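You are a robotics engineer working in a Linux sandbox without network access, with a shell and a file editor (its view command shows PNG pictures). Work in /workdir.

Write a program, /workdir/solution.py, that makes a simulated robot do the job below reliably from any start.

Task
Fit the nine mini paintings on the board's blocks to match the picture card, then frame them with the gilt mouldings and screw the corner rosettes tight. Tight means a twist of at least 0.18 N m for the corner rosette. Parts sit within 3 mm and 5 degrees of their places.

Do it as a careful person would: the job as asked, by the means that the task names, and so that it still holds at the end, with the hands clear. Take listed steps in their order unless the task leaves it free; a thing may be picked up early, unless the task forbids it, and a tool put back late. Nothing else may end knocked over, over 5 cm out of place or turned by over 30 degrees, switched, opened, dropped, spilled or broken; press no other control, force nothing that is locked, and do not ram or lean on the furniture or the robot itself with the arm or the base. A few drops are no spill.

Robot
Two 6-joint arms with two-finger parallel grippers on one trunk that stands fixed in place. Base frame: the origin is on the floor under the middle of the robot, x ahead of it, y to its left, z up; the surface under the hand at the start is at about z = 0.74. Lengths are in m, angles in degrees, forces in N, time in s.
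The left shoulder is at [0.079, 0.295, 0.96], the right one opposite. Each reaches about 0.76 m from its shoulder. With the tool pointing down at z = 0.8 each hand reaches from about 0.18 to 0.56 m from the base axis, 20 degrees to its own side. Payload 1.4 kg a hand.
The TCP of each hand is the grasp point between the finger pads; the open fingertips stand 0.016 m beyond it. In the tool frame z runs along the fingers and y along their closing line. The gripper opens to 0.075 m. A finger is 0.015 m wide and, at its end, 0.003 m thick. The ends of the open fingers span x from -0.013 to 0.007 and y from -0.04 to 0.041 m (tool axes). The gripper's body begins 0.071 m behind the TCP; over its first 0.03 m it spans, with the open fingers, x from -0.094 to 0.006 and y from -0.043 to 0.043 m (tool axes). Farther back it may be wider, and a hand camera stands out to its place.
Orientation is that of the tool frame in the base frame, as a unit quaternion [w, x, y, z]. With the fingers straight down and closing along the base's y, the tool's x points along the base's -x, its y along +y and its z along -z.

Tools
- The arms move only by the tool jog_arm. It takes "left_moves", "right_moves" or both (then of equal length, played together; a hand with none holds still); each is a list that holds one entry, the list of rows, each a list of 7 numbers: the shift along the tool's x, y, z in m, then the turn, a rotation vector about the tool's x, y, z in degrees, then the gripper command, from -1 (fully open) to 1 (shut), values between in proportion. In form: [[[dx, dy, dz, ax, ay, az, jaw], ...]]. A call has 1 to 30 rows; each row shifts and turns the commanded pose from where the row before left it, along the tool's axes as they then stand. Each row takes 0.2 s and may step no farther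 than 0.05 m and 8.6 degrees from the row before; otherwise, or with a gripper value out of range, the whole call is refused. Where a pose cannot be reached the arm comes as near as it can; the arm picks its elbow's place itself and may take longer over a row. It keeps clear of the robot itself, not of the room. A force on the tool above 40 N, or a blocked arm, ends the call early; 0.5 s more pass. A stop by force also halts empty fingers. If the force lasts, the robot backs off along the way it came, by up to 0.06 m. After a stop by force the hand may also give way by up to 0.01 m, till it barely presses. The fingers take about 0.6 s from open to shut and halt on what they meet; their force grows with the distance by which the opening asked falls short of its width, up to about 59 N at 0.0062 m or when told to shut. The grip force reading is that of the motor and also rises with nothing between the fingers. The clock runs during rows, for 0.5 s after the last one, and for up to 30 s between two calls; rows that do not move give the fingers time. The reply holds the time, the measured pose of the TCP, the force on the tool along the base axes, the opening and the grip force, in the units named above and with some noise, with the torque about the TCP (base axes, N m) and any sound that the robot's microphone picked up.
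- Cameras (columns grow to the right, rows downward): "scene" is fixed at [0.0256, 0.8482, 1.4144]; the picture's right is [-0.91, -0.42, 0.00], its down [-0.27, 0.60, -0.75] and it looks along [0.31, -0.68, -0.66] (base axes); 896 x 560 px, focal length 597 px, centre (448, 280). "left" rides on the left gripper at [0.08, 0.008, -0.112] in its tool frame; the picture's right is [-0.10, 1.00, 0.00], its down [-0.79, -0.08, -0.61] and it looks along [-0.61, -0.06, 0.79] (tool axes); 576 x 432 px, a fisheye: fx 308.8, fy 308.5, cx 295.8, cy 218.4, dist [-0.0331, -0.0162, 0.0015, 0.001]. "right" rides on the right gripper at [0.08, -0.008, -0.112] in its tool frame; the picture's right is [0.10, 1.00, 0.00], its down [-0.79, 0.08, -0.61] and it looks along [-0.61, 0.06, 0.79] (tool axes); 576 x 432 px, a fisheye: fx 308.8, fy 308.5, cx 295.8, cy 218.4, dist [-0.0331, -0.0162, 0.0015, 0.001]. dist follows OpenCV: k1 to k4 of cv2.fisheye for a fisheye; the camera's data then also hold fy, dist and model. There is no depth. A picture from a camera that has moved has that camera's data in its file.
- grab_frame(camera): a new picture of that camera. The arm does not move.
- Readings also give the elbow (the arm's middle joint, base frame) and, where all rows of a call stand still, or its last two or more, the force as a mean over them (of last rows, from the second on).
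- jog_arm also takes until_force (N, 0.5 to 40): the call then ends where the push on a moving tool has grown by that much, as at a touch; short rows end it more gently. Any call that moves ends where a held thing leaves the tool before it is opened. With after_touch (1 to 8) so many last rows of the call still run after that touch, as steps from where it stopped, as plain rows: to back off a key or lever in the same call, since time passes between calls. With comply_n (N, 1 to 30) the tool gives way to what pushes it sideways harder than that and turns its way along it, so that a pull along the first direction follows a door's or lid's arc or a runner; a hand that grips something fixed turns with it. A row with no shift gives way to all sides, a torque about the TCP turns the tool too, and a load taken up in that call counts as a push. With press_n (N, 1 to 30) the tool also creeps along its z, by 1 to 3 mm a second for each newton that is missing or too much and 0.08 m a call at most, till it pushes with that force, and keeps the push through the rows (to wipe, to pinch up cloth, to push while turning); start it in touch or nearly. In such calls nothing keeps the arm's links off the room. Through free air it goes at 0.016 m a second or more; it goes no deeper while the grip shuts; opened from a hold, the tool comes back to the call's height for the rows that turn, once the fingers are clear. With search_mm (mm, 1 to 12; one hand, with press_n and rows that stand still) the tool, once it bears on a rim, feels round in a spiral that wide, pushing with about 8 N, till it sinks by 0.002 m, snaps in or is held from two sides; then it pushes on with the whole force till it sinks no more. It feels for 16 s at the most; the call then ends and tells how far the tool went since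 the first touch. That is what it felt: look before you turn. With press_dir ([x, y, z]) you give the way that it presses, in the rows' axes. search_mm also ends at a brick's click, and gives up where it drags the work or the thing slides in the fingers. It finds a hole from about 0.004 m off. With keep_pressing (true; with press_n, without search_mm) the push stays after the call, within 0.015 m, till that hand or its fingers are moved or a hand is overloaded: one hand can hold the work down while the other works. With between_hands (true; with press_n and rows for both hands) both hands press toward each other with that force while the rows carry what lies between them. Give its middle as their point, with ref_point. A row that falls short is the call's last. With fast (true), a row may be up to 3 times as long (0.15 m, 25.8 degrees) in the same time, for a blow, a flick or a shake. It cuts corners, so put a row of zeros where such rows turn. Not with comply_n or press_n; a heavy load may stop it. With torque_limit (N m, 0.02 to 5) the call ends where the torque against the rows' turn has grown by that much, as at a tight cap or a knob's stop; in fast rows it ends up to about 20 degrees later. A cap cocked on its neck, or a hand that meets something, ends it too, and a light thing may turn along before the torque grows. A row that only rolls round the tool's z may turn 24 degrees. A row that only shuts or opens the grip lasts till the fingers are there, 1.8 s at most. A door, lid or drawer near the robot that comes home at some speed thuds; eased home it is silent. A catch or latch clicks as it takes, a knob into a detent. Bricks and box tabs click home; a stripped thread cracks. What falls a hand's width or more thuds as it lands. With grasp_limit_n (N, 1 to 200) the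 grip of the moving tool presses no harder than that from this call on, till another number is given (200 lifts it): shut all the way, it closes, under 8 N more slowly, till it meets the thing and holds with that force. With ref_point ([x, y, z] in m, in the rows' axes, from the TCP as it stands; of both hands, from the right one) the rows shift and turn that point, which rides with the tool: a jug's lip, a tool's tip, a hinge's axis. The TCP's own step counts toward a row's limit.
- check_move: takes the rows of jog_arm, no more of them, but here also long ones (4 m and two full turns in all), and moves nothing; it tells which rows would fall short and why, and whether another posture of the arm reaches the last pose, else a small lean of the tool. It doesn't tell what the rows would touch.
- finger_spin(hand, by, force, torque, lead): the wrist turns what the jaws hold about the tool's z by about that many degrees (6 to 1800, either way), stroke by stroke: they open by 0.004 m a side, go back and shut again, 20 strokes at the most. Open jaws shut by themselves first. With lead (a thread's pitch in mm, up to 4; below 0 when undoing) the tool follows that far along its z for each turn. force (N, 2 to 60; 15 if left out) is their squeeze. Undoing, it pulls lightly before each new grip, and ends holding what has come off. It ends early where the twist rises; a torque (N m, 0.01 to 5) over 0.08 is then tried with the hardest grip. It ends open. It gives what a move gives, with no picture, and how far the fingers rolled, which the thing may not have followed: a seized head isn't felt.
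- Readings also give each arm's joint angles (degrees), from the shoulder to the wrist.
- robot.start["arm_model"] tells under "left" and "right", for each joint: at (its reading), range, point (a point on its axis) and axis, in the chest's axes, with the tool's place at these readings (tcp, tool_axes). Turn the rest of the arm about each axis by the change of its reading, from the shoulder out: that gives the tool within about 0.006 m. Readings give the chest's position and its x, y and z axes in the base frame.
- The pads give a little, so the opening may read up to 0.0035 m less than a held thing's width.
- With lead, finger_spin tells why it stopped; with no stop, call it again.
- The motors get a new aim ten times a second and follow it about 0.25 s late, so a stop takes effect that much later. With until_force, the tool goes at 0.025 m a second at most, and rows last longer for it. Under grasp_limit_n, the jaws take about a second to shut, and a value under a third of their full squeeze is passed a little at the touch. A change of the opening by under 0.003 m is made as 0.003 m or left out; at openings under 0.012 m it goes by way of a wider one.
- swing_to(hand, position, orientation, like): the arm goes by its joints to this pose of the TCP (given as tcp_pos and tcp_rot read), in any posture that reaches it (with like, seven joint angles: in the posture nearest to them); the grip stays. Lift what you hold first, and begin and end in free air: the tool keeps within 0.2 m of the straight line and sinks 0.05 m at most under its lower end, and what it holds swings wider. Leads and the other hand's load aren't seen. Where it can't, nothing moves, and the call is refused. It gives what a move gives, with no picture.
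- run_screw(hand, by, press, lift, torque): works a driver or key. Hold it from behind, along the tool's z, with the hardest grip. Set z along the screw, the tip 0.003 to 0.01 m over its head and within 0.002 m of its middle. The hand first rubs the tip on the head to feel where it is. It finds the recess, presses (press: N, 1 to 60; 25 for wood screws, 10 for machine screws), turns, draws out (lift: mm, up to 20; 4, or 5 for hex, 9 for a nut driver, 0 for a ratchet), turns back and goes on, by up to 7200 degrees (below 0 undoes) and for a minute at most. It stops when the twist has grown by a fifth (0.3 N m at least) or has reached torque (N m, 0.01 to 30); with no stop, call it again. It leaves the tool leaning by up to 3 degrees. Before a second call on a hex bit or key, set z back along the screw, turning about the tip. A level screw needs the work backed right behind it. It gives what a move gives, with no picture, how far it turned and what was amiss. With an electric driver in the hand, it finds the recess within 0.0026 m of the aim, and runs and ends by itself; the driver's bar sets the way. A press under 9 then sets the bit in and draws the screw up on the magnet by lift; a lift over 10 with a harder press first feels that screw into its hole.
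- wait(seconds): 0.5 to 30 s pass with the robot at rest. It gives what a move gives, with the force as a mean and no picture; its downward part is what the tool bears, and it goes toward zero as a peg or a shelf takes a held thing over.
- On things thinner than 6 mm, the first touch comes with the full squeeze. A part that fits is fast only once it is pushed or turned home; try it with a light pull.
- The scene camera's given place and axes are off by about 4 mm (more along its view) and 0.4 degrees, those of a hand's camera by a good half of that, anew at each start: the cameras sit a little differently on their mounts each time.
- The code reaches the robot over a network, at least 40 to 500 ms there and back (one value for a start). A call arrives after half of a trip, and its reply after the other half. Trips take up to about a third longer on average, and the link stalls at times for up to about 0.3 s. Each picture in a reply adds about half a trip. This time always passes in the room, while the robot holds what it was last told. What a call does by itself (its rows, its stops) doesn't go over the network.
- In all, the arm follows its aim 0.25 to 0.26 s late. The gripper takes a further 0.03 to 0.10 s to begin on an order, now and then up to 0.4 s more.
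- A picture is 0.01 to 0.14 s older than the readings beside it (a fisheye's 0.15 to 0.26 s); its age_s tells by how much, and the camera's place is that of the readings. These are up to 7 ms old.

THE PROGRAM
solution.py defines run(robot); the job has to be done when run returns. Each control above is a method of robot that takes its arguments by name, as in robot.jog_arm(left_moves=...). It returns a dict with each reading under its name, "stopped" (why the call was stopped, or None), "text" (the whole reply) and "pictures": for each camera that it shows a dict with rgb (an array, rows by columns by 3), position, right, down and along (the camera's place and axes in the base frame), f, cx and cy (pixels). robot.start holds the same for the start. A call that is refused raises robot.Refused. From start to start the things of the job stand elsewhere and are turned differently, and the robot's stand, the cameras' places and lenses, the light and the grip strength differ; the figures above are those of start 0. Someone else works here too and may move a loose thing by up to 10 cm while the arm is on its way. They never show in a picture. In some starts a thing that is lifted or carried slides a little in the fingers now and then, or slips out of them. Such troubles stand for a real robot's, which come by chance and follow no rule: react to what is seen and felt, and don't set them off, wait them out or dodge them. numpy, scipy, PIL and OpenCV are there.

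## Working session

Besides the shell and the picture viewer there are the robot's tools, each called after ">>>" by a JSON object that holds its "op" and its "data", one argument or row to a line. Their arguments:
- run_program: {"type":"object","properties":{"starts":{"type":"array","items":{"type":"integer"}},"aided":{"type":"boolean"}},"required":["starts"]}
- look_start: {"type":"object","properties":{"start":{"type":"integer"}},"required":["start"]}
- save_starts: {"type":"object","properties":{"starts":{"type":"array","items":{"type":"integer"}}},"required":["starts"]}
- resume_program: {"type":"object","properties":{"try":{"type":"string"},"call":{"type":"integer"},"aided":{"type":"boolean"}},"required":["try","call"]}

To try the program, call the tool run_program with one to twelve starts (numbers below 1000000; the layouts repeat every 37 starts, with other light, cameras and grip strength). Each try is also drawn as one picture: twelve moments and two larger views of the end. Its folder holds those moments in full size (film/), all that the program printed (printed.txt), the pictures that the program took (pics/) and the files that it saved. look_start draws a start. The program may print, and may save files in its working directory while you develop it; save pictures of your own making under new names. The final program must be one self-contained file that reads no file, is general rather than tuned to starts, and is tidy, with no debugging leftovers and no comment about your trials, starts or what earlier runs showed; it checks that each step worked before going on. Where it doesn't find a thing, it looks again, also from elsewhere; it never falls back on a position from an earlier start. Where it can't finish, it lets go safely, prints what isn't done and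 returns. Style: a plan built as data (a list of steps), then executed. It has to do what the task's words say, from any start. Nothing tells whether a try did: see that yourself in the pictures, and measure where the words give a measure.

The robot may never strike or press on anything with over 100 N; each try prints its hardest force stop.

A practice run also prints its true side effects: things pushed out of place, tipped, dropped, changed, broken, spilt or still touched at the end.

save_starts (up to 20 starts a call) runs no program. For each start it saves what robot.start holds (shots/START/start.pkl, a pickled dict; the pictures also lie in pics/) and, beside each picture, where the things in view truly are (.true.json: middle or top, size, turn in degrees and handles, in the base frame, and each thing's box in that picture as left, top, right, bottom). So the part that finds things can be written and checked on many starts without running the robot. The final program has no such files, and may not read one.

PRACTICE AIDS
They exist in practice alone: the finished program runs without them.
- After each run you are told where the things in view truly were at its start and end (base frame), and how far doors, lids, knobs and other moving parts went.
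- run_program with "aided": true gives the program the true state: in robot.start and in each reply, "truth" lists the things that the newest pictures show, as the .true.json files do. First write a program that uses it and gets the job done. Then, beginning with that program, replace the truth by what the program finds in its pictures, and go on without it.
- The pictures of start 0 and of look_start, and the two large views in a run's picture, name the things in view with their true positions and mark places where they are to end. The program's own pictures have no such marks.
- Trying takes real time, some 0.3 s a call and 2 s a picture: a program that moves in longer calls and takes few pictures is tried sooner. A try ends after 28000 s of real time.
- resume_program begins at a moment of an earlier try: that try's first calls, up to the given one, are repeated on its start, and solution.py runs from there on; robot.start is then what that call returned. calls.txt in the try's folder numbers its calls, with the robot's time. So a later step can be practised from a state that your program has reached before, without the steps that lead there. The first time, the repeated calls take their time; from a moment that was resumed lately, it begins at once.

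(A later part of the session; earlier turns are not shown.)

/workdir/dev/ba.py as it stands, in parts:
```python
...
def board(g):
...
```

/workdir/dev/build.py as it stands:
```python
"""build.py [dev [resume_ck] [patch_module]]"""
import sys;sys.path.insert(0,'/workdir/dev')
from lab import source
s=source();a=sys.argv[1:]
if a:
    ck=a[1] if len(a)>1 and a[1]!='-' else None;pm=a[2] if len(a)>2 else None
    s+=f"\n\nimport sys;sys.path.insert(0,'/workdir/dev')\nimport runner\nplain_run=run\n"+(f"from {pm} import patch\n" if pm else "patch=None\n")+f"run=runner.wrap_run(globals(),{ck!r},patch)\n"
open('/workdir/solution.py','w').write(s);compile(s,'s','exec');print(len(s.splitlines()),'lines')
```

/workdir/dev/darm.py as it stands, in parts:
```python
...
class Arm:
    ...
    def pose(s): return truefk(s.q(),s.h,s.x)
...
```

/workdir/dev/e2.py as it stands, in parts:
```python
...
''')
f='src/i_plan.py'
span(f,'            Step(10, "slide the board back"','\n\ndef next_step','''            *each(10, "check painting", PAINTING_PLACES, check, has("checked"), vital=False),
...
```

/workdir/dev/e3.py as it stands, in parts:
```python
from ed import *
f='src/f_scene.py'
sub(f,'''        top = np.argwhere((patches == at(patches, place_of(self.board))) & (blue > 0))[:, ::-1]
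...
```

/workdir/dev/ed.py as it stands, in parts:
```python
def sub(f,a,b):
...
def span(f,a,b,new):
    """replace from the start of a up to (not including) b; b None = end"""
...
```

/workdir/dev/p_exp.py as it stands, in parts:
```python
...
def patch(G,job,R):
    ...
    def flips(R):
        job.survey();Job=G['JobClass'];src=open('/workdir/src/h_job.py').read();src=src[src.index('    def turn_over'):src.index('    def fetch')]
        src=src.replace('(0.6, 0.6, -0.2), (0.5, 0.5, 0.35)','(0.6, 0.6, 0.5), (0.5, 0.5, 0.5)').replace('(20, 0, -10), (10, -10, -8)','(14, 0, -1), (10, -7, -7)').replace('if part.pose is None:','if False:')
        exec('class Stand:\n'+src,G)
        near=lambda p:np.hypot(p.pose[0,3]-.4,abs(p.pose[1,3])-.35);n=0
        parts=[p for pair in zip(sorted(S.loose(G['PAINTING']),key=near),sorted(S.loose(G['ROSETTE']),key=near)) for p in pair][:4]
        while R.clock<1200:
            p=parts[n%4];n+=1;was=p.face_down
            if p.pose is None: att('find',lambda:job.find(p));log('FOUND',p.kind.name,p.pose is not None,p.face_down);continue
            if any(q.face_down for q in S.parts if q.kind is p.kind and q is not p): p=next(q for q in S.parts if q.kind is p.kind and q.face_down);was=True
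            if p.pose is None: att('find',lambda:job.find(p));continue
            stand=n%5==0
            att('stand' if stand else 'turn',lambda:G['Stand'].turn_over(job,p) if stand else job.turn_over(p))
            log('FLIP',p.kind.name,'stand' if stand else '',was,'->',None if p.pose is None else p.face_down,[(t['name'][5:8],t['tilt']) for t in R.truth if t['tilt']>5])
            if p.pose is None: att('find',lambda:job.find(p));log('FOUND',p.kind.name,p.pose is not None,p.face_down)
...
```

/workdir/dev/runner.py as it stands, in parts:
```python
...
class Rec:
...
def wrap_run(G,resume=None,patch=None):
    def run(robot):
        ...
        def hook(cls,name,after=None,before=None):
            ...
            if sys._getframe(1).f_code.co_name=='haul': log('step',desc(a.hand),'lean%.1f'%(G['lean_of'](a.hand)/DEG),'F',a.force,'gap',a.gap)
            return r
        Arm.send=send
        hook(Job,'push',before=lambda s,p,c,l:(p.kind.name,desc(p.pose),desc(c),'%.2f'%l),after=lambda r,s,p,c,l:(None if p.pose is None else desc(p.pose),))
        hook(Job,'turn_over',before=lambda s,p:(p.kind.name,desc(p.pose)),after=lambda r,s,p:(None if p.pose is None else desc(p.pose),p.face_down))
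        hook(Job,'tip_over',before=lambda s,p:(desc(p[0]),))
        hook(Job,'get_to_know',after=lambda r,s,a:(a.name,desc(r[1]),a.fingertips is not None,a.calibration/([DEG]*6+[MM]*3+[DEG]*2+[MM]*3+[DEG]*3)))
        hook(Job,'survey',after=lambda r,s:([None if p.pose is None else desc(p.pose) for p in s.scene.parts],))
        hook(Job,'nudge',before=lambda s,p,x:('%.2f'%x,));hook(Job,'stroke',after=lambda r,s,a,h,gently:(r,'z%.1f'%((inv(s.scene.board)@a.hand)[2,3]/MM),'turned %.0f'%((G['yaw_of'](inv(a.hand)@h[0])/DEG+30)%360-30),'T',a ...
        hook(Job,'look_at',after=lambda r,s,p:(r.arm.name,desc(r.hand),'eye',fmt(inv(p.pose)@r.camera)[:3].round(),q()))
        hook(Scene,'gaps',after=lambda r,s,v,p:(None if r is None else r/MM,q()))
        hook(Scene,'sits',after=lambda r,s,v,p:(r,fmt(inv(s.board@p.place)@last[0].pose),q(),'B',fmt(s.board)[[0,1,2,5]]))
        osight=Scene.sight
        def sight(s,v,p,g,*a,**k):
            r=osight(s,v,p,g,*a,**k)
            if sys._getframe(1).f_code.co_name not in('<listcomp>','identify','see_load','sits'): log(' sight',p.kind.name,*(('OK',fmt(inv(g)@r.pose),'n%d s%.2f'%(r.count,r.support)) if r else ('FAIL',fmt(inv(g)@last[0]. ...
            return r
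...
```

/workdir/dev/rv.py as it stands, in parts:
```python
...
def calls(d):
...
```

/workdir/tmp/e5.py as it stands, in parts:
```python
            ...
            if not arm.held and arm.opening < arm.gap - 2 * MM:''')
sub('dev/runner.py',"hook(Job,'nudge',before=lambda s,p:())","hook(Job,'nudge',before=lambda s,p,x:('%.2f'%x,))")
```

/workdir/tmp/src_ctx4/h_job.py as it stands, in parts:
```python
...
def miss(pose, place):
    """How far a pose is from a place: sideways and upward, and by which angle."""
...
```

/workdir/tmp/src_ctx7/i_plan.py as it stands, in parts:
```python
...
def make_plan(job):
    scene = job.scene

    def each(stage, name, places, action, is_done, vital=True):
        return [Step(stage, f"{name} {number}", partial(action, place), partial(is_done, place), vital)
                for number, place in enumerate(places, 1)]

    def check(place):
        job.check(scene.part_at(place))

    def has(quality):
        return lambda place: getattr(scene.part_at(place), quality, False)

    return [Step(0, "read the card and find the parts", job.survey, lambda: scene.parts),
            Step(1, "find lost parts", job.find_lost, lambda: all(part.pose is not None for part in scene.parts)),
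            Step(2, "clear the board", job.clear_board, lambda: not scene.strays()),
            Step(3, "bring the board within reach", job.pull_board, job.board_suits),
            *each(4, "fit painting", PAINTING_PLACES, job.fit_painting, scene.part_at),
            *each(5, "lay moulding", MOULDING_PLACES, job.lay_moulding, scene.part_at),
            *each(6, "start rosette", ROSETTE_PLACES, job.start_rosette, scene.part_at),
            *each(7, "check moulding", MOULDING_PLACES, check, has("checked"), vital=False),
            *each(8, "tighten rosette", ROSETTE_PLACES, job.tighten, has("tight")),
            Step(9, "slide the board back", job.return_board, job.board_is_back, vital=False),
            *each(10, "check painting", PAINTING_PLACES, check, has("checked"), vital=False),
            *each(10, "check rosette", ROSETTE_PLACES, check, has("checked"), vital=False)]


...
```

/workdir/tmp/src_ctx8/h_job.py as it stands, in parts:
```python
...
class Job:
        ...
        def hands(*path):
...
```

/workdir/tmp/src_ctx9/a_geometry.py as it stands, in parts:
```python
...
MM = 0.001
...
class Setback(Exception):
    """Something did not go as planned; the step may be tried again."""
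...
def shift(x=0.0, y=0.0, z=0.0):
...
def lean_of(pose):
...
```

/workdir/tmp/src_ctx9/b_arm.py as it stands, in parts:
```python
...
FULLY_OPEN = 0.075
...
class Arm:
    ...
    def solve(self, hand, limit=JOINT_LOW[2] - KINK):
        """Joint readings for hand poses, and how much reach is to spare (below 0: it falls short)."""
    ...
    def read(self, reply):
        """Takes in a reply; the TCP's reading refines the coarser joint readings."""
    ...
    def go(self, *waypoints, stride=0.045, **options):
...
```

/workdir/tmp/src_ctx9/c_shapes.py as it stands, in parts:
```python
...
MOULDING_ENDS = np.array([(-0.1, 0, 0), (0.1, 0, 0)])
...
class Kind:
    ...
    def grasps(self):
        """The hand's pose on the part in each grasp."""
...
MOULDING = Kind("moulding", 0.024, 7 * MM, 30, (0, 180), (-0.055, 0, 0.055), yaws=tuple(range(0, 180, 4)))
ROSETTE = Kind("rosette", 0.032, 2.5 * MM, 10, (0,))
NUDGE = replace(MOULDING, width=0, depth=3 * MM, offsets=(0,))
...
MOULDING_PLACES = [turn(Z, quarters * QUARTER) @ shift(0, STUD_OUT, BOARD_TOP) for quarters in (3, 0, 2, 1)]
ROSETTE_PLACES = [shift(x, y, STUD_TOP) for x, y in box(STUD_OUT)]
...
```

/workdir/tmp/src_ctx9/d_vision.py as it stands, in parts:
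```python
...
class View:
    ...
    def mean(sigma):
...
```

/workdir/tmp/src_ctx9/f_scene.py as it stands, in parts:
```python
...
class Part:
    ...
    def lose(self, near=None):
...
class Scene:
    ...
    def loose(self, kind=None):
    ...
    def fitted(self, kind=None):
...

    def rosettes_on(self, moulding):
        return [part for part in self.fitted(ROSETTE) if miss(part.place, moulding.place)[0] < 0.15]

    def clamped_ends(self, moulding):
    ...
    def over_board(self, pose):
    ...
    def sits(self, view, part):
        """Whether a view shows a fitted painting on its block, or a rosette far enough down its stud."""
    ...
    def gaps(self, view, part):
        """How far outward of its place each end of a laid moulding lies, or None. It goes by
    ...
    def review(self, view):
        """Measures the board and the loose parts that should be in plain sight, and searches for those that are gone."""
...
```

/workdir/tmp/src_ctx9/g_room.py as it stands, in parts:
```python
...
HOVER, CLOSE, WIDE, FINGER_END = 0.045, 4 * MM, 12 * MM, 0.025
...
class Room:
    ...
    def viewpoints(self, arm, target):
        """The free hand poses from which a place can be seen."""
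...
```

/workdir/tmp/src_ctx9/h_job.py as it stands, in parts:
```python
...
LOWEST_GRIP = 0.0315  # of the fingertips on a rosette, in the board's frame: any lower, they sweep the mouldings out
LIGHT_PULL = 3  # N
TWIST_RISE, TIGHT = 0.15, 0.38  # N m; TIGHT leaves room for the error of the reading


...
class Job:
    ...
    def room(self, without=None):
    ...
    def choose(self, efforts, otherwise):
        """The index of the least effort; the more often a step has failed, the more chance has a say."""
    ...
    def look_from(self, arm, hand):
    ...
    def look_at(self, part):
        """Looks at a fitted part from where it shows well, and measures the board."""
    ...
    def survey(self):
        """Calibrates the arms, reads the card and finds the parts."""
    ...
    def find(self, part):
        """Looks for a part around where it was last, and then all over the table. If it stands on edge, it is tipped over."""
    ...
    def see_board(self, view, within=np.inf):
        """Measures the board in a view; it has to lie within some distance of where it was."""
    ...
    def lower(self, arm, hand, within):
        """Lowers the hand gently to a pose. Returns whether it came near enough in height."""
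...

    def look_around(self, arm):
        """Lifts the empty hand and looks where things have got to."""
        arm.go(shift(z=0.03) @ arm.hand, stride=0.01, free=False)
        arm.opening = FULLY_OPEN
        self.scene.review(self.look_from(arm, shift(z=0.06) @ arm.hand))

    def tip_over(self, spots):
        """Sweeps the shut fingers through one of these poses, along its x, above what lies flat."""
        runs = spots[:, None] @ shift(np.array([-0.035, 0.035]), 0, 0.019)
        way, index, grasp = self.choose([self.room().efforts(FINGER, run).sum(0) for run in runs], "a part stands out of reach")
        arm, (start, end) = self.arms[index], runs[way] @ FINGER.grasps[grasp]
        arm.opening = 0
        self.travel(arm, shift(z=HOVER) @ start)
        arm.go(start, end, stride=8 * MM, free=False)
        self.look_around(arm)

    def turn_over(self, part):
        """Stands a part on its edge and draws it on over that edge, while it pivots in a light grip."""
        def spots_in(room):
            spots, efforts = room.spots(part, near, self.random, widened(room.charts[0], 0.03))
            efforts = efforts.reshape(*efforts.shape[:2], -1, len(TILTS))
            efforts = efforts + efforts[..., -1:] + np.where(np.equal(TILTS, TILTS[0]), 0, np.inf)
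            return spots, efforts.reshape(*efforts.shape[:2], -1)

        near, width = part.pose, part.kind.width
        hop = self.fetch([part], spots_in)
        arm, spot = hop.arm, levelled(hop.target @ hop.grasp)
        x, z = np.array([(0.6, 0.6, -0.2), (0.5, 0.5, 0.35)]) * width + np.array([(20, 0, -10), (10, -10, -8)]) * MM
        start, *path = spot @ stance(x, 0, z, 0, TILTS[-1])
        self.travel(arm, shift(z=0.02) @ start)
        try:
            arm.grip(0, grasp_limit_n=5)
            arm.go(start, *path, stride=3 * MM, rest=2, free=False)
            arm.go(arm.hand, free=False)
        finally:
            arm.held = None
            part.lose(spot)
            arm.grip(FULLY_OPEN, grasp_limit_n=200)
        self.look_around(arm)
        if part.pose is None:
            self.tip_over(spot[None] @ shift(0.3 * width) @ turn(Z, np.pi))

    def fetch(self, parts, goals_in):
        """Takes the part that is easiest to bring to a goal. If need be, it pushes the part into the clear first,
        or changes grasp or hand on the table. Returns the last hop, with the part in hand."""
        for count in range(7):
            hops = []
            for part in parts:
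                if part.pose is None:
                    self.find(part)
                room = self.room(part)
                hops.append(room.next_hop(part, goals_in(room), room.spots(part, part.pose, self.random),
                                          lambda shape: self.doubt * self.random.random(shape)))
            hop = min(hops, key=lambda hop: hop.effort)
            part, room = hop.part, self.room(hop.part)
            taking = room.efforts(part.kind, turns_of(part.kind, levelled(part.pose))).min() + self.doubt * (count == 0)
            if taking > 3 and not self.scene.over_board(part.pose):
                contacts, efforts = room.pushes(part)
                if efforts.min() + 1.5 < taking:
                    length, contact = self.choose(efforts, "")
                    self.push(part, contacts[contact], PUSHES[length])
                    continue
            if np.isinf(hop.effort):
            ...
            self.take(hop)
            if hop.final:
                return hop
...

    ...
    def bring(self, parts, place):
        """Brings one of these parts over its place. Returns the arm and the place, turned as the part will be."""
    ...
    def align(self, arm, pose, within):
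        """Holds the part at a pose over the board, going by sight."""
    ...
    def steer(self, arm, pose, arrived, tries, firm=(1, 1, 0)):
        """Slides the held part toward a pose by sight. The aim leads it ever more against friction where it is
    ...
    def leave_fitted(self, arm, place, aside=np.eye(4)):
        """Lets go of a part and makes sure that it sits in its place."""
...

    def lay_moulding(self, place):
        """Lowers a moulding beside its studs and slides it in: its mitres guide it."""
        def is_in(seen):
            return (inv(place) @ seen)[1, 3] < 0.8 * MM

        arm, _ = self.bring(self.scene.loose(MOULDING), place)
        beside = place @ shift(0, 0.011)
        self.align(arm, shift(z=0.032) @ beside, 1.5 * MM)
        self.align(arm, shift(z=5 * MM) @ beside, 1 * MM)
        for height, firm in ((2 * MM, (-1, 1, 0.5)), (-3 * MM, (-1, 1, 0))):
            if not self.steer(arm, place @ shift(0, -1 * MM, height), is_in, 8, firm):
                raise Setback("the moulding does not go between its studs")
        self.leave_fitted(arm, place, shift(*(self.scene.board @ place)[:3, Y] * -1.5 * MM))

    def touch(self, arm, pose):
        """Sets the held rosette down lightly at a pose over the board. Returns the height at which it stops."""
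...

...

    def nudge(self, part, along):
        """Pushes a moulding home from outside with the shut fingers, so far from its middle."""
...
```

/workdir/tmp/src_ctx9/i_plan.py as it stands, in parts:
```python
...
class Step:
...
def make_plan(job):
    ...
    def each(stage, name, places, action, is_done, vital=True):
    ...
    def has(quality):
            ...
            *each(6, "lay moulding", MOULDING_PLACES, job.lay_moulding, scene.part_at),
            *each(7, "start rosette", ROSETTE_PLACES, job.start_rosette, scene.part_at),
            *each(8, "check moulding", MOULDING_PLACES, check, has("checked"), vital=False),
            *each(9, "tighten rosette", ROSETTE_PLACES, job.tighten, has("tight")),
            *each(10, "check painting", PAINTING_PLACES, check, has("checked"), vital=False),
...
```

```bash
cd /workdir/dev; python - <<'EOF'
from rv import *
for n,name,k,r in calls('034_start1'):
    if n in (109,114,123,147,150,154,163,229,236,245):
        print(n,name,[t for t in r.get('truth',[]) if 'ros' in t['name']][:2])
EOF
python rv.py 034_start1 123,150,154,163 2 1.0
```

```text
109 jog_arm []
114 jog_arm []
123 grab_frame []
147 grab_frame [{'name': 'corner rosette', 'centre': [0.244, -0.364, 0.746], 'size': [0.032, 0.032, 0.013], 'yaw': 175.0, 'tilt': 0, 'foot_top_z': [0.74, 0.753]}, {'name': 'corner rosette', 'centre': [0.216, -0.134, 0.746], 'size': [0.032, 0.032, 0.013], 'yaw': -70.0, 'tilt': 0, 'foot_top_z': [0.74, 0.753]}]
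150 grab_frame [{'name': 'corner rosette', 'centre': [0.244, -0.364, 0.746], 'size': [0.032, 0.032, 0.013], 'yaw': 175.0, 'tilt': 0, 'foot_top_z': [0.74, 0.753]}, {'name': 'corner rosette', 'centre': [0.216, -0.134, 0.746], 'size': [0.032, 0.032, 0.013], 'yaw': -70.0, 'tilt': 0, 'foot_top_z': [0.74, 0.753]}]
154 grab_frame [{'name': 'corner rosette', 'centre': [0.244, -0.364, 0.746], 'size': [0.032, 0.032, 0.013], 'yaw': 175.0, 'tilt': 0, 'foot_top_z': [0.74, 0.753]}, {'name': 'corner rosette', 'centre': [0.216, -0.134, 0.746], 'size': [0.032, 0.032, 0.013], 'yaw': -70.0, 'tilt': 0, 'foot_top_z': [0.74, 0.753]}]
163 grab_frame [{'name': 'corner rosette', 'centre': [0.244, -0.364, 0.746], 'size': [0.032, 0.032, 0.013], 'yaw': 175.0, 'tilt': 0, 'foot_top_z': [0.74, 0.753]}, {'name': 'corner rosette', 'centre': [0.216, -0.134, 0.746], 'size': [0.032, 0.032, 0.013], 'yaw': -70.0, 'tilt': 0, 'foot_top_z': [0.74, 0.753]}]
229 grab_frame [{'name': 'corner rosette', 'centre': [0.244, -0.364, 0.746], 'size': [0.032, 0.032, 0.013], 'yaw': 175.0, 'tilt': 0, 'foot_top_z': [0.74, 0.753]}, {'name': 'corner rosette', 'centre': [0.216, -0.134, 0.746], 'size': [0.032, 0.032, 0.013], 'yaw': -70.0, 'tilt': 0, 'foot_top_z': [0.74, 0.753]}]
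236 grab_frame [{'name': 'corner rosette', 'centre': [0.244, -0.364, 0.746], 'size': [0.032, 0.032, 0.013], 'yaw': 175.0, 'tilt': 0, 'foot_top_z': [0.74, 0.753]}, {'name': 'corner rosette', 'centre': [0.216, -0.134, 0.746], 'size': [0.032, 0.032, 0.013], 'yaw': -70.0, 'tilt': 0, 'foot_top_z': [0.74, 0.753]}]
245 grab_frame [{'name': 'corner rosette', 'centre': [0.244, -0.364, 0.746], 'size': [0.032, 0.032, 0.013], 'yaw': 175.0, 'tilt': 0, 'foot_top_z': [0.74, 0.753]}, {'name': 'corner rosette', 'centre': [0.216, -0.134, 0.746], 'size': [0.032, 0.032, 0.013], 'yaw': -70.0, 'tilt': 0, 'foot_top_z': [0.74, 0.753]}]
```

View /workdir/tmp/a.png

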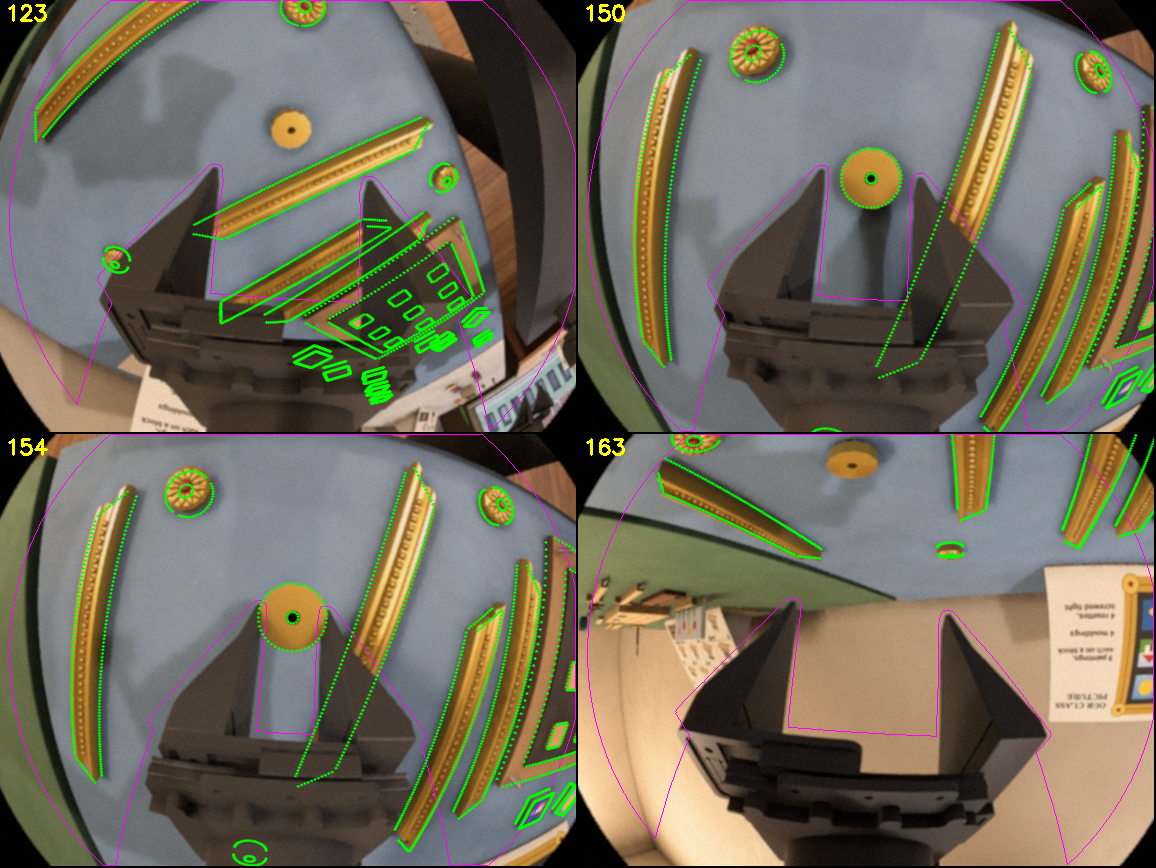

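```bash
cd /workdir
python - <<'EOF'
import sys; sys.path.insert(0,'/workdir/dev')
from ed import *
f='src/h_job.py'
sub(f,'LIGHT_PULL = 3  # N\n','LIGHT_PULL = 3  # N\nPLAY = 2 * MM  # left between mouldings and studs at first: a rosette that snaps onto its stud jolts the board\n')
span(f,'    def look_around(self, arm):','    def tip_over','''    def look_around(self, arm):
        """Lifts the empty hand and looks where things have got to."""
        arm.go(shift(z=0.03) @ arm.hand, stride=0.01, free=False)
        arm.opening, hands = FULLY_OPEN, self.room().viewpoints(arm, arm.hand)
        efforts = norm(arm.solve(hands)[0] - arm.joints, axis=1) + 3 * lean_of(hands)
        self.scene.review(self.look_from(arm, hands[self.choose(efforts, "there is nowhere to look from")]))

''')
span(f,'    def lay_moulding(self, place):','    def touch','''    def lay_moulding(self, place):
        """Lowers a moulding beside its studs, slides it in till its mitres centre it, and sets it down with some play."""
        def gap(seen):
            return (inv(place) @ seen)[1, 3]

        arm, _ = self.bring(self.scene.loose(MOULDING), place)
        way = [(0.03, 0.032), (0.03, 3 * MM), (0.011, 3 * MM)] if self.scene.rosettes_on(place) else [(0.011, 0.032), (0.011, 5 * MM)]
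        for out, height in way:
            self.align(arm, place @ shift(0, out, height), (1.5 if height > 0.01 else 1) * MM)
        if not self.steer(arm, place @ shift(0, -1 * MM, 2 * MM), lambda seen: gap(seen) < 0.8 * MM, 8, (-1, 1, 0.5)):
            raise Setback("the moulding does not go between its studs")
        self.steer(arm, place @ shift(0, PLAY, -3 * MM), lambda seen: abs(gap(seen) - PLAY) < 0.9 * MM, 5, (-1, 1, 0))
        self.leave_fitted(arm, place, shift(*(self.scene.board @ place)[:3, Y] * -1.5 * MM))

''')
s=open(f).read();i=s.index('    def nudge(self')
s=s[:i]+'''    def nudge(self, part, along, play):
        """Pushes a moulding in from outside with the shut fingers, so far from its middle, and leaves it some play."""
        scene, outside, inside = self.scene, part.place @ shift(along, 0.03), part.place @ shift(along, 0.012 + 2 * play)
        index, grasp = self.choose(self.room().efforts(NUDGE, (scene.board @ outside)[None])[0], "the moulding is out of reach")
        arm, grasp = self.arms[index], NUDGE.grasps[grasp]
        arm.opening = 0
        self.see_board(self.look_from(arm, shift(z=HOVER) @ scene.board @ outside @ grasp), 0.02)
        start = scene.board @ outside @ grasp
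        if self.lower(arm, start, 4 * MM):
            arm.go(scene.board @ inside @ grasp, stride=3 * MM, rest=2, free=False)
        arm.go(start, shift(z=HOVER) @ start, stride=0.01, free=False)

    def is_home(self, part):
        """Looks, if need be from several sides, whether a part sits in its place; nudges a moulding that has crept out."""
        play = PLAY * bool(self.scene.loose(ROSETTE))
        for count in range(6):
            view = self.look_at(part)
            if part.kind is not MOULDING and self.scene.sits(view, part):
                return True
            if part.kind is MOULDING and (gaps := self.scene.gaps(view, part)) is not None:
                out = (gaps > (1 + 0.3 * count) * MM + 1.75 * play) & ~self.scene.clamped_ends(part)
                if out.any():
                    self.nudge(part, 0.6 * MOULDING_ENDS[out, X].mean(), play)
                    continue
                if np.hypot(gaps.mean(), np.ptp(gaps) / 2) < 2.7 * MM + 1.75 * play:
                    return True
            self.doubt += 1
        return False

    def check(self, part):
        """A part that does not sit in its place counts as loose again; a moulding under rosettes only if it is found beside the board."""
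        place = part.place
        part.checked = self.is_home(part)
        if not part.checked:
            part.lose()
            if part.kind is MOULDING and self.scene.rosettes_on(place):
                with suppress(Setback):
                    self.find(part)
                if part.pose is None or self.scene.over_board(part.pose):
                    part.place, part.pose = place, self.scene.board @ place
            raise Setback(f"the {part.kind.name} does not sit in its place")
'''
open(f,'w').write(s)
sub('src/f_scene.py','''    def rosettes_on(self, moulding):
        return [part for part in self.fitted(ROSETTE) if miss(part.place, moulding.place)[0] < 0.15]''','''    def rosettes_on(self, place):
        """The rosettes that are fitted over the ends of a moulding's place."""
        return [part for part in self.fitted(ROSETTE) if miss(part.place, place)[0] < 0.15]''')
sub('src/i_plan.py','''            *each(7, "start rosette", ROSETTE_PLACES, job.start_rosette, scene.part_at),
            *each(8, "check moulding", MOULDING_PLACES, check, has("checked"), vital=False),
''','''            *each(7, "check moulding", MOULDING_PLACES, check, has("checked"), vital=False),
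            *each(8, "start rosette", ROSETTE_PLACES, job.start_rosette, scene.part_at),
''')
sub('dev/runner.py',"hook(Job,'nudge',before=lambda s,p,x:('%.2f'%x,))","hook(Job,'nudge',before=lambda s,p,x,pl:('%.2f'%x,pl))")
EOF
grep -n "rosettes_on" src/*.py; cat dev/ed.py; nproc; free -g | head -2
```

```text
src/f_scene.py:135:    def rosettes_on(self, place):
src/h_job.py:507:        way = [(0.03, 0.032), (0.03, 3 * MM), (0.011, 3 * MM)] if self.scene.rosettes_on(place) else [(0.011, 0.032), (0.011, 5 * MM)]
src/h_job.py:638:            if part.kind is MOULDING and self.scene.rosettes_on(place):
def sub(f,a,b):
    f='/workdir/'+f;s=open(f).read();assert s.count(a)==1,(f,s.count(a),a);open(f,'w').write(s.replace(a,b))
def span(f,a,b,new):
    """replace from the start of a up to (not including) b; b None = end"""
    f='/workdir/'+f;s=open(f).read();assert s.count(a)==1,(f,s.count(a),a);i=s.index(a);j=len(s) if b is None else s.index(b,i+1);open(f,'w').write(s[:i]+new+s[j:])
2
               total        used        free      shared  buff/cache   available
Mem:               3           0           3           0           0           3
```

```bash
cd /workdir; cat > dev/p_exp.py <<'EOF'
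import os
def patch(G,job,R):
    np=G['np'];S=job.scene;log=G['log']
    start=int(os.getcwd().split('start')[-1])
    if start<1000: return
    G['LIMIT'][0]=25
    def att(n,f):
        ok=G['attempt'](job,n,f)
        if not ok: G['attempt'](job,'recover',job.recover)
        return ok
    def flips(R):
        v=start//37%4
        job.survey();src=open('/workdir/src/h_job.py').read();src=src[src.index('    def turn_over'):src.index('    def fetch')]
        src=src.replace('grasp_limit_n=5','grasp_limit_n=%d'%(200,20,200,10)[v])
        if v>1: src=src.replace('(20, 0, -10), (10, -10, -8)','(20, 4, -14), (10, -6, -7)')
        exec('class Var:\n'+src,G)
        near=lambda p:np.hypot(p.pose[0,3]-.4,abs(p.pose[1,3])-.35)
        p=min(S.loose(G['ROSETTE']),key=near)
        while R.clock<750:
            if p.pose is None: att('find',lambda:job.find(p));log('FOUND',p.pose is not None,p.face_down);continue
            was=p.face_down
            att('turn',lambda:G['Var'].turn_over(job,p))
            log('FLIP v%d'%v,was,'->',None if p.pose is None else p.face_down)
    G['plain_run']=flips
EOF
python dev/build.py dev - p_exp; python -c "print([(37*k+l) for k,l in ((28,1),(29,1),(30,1),(31,1))])"
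```

```text
2060 lines
[1037, 1074, 1111, 1148]
```

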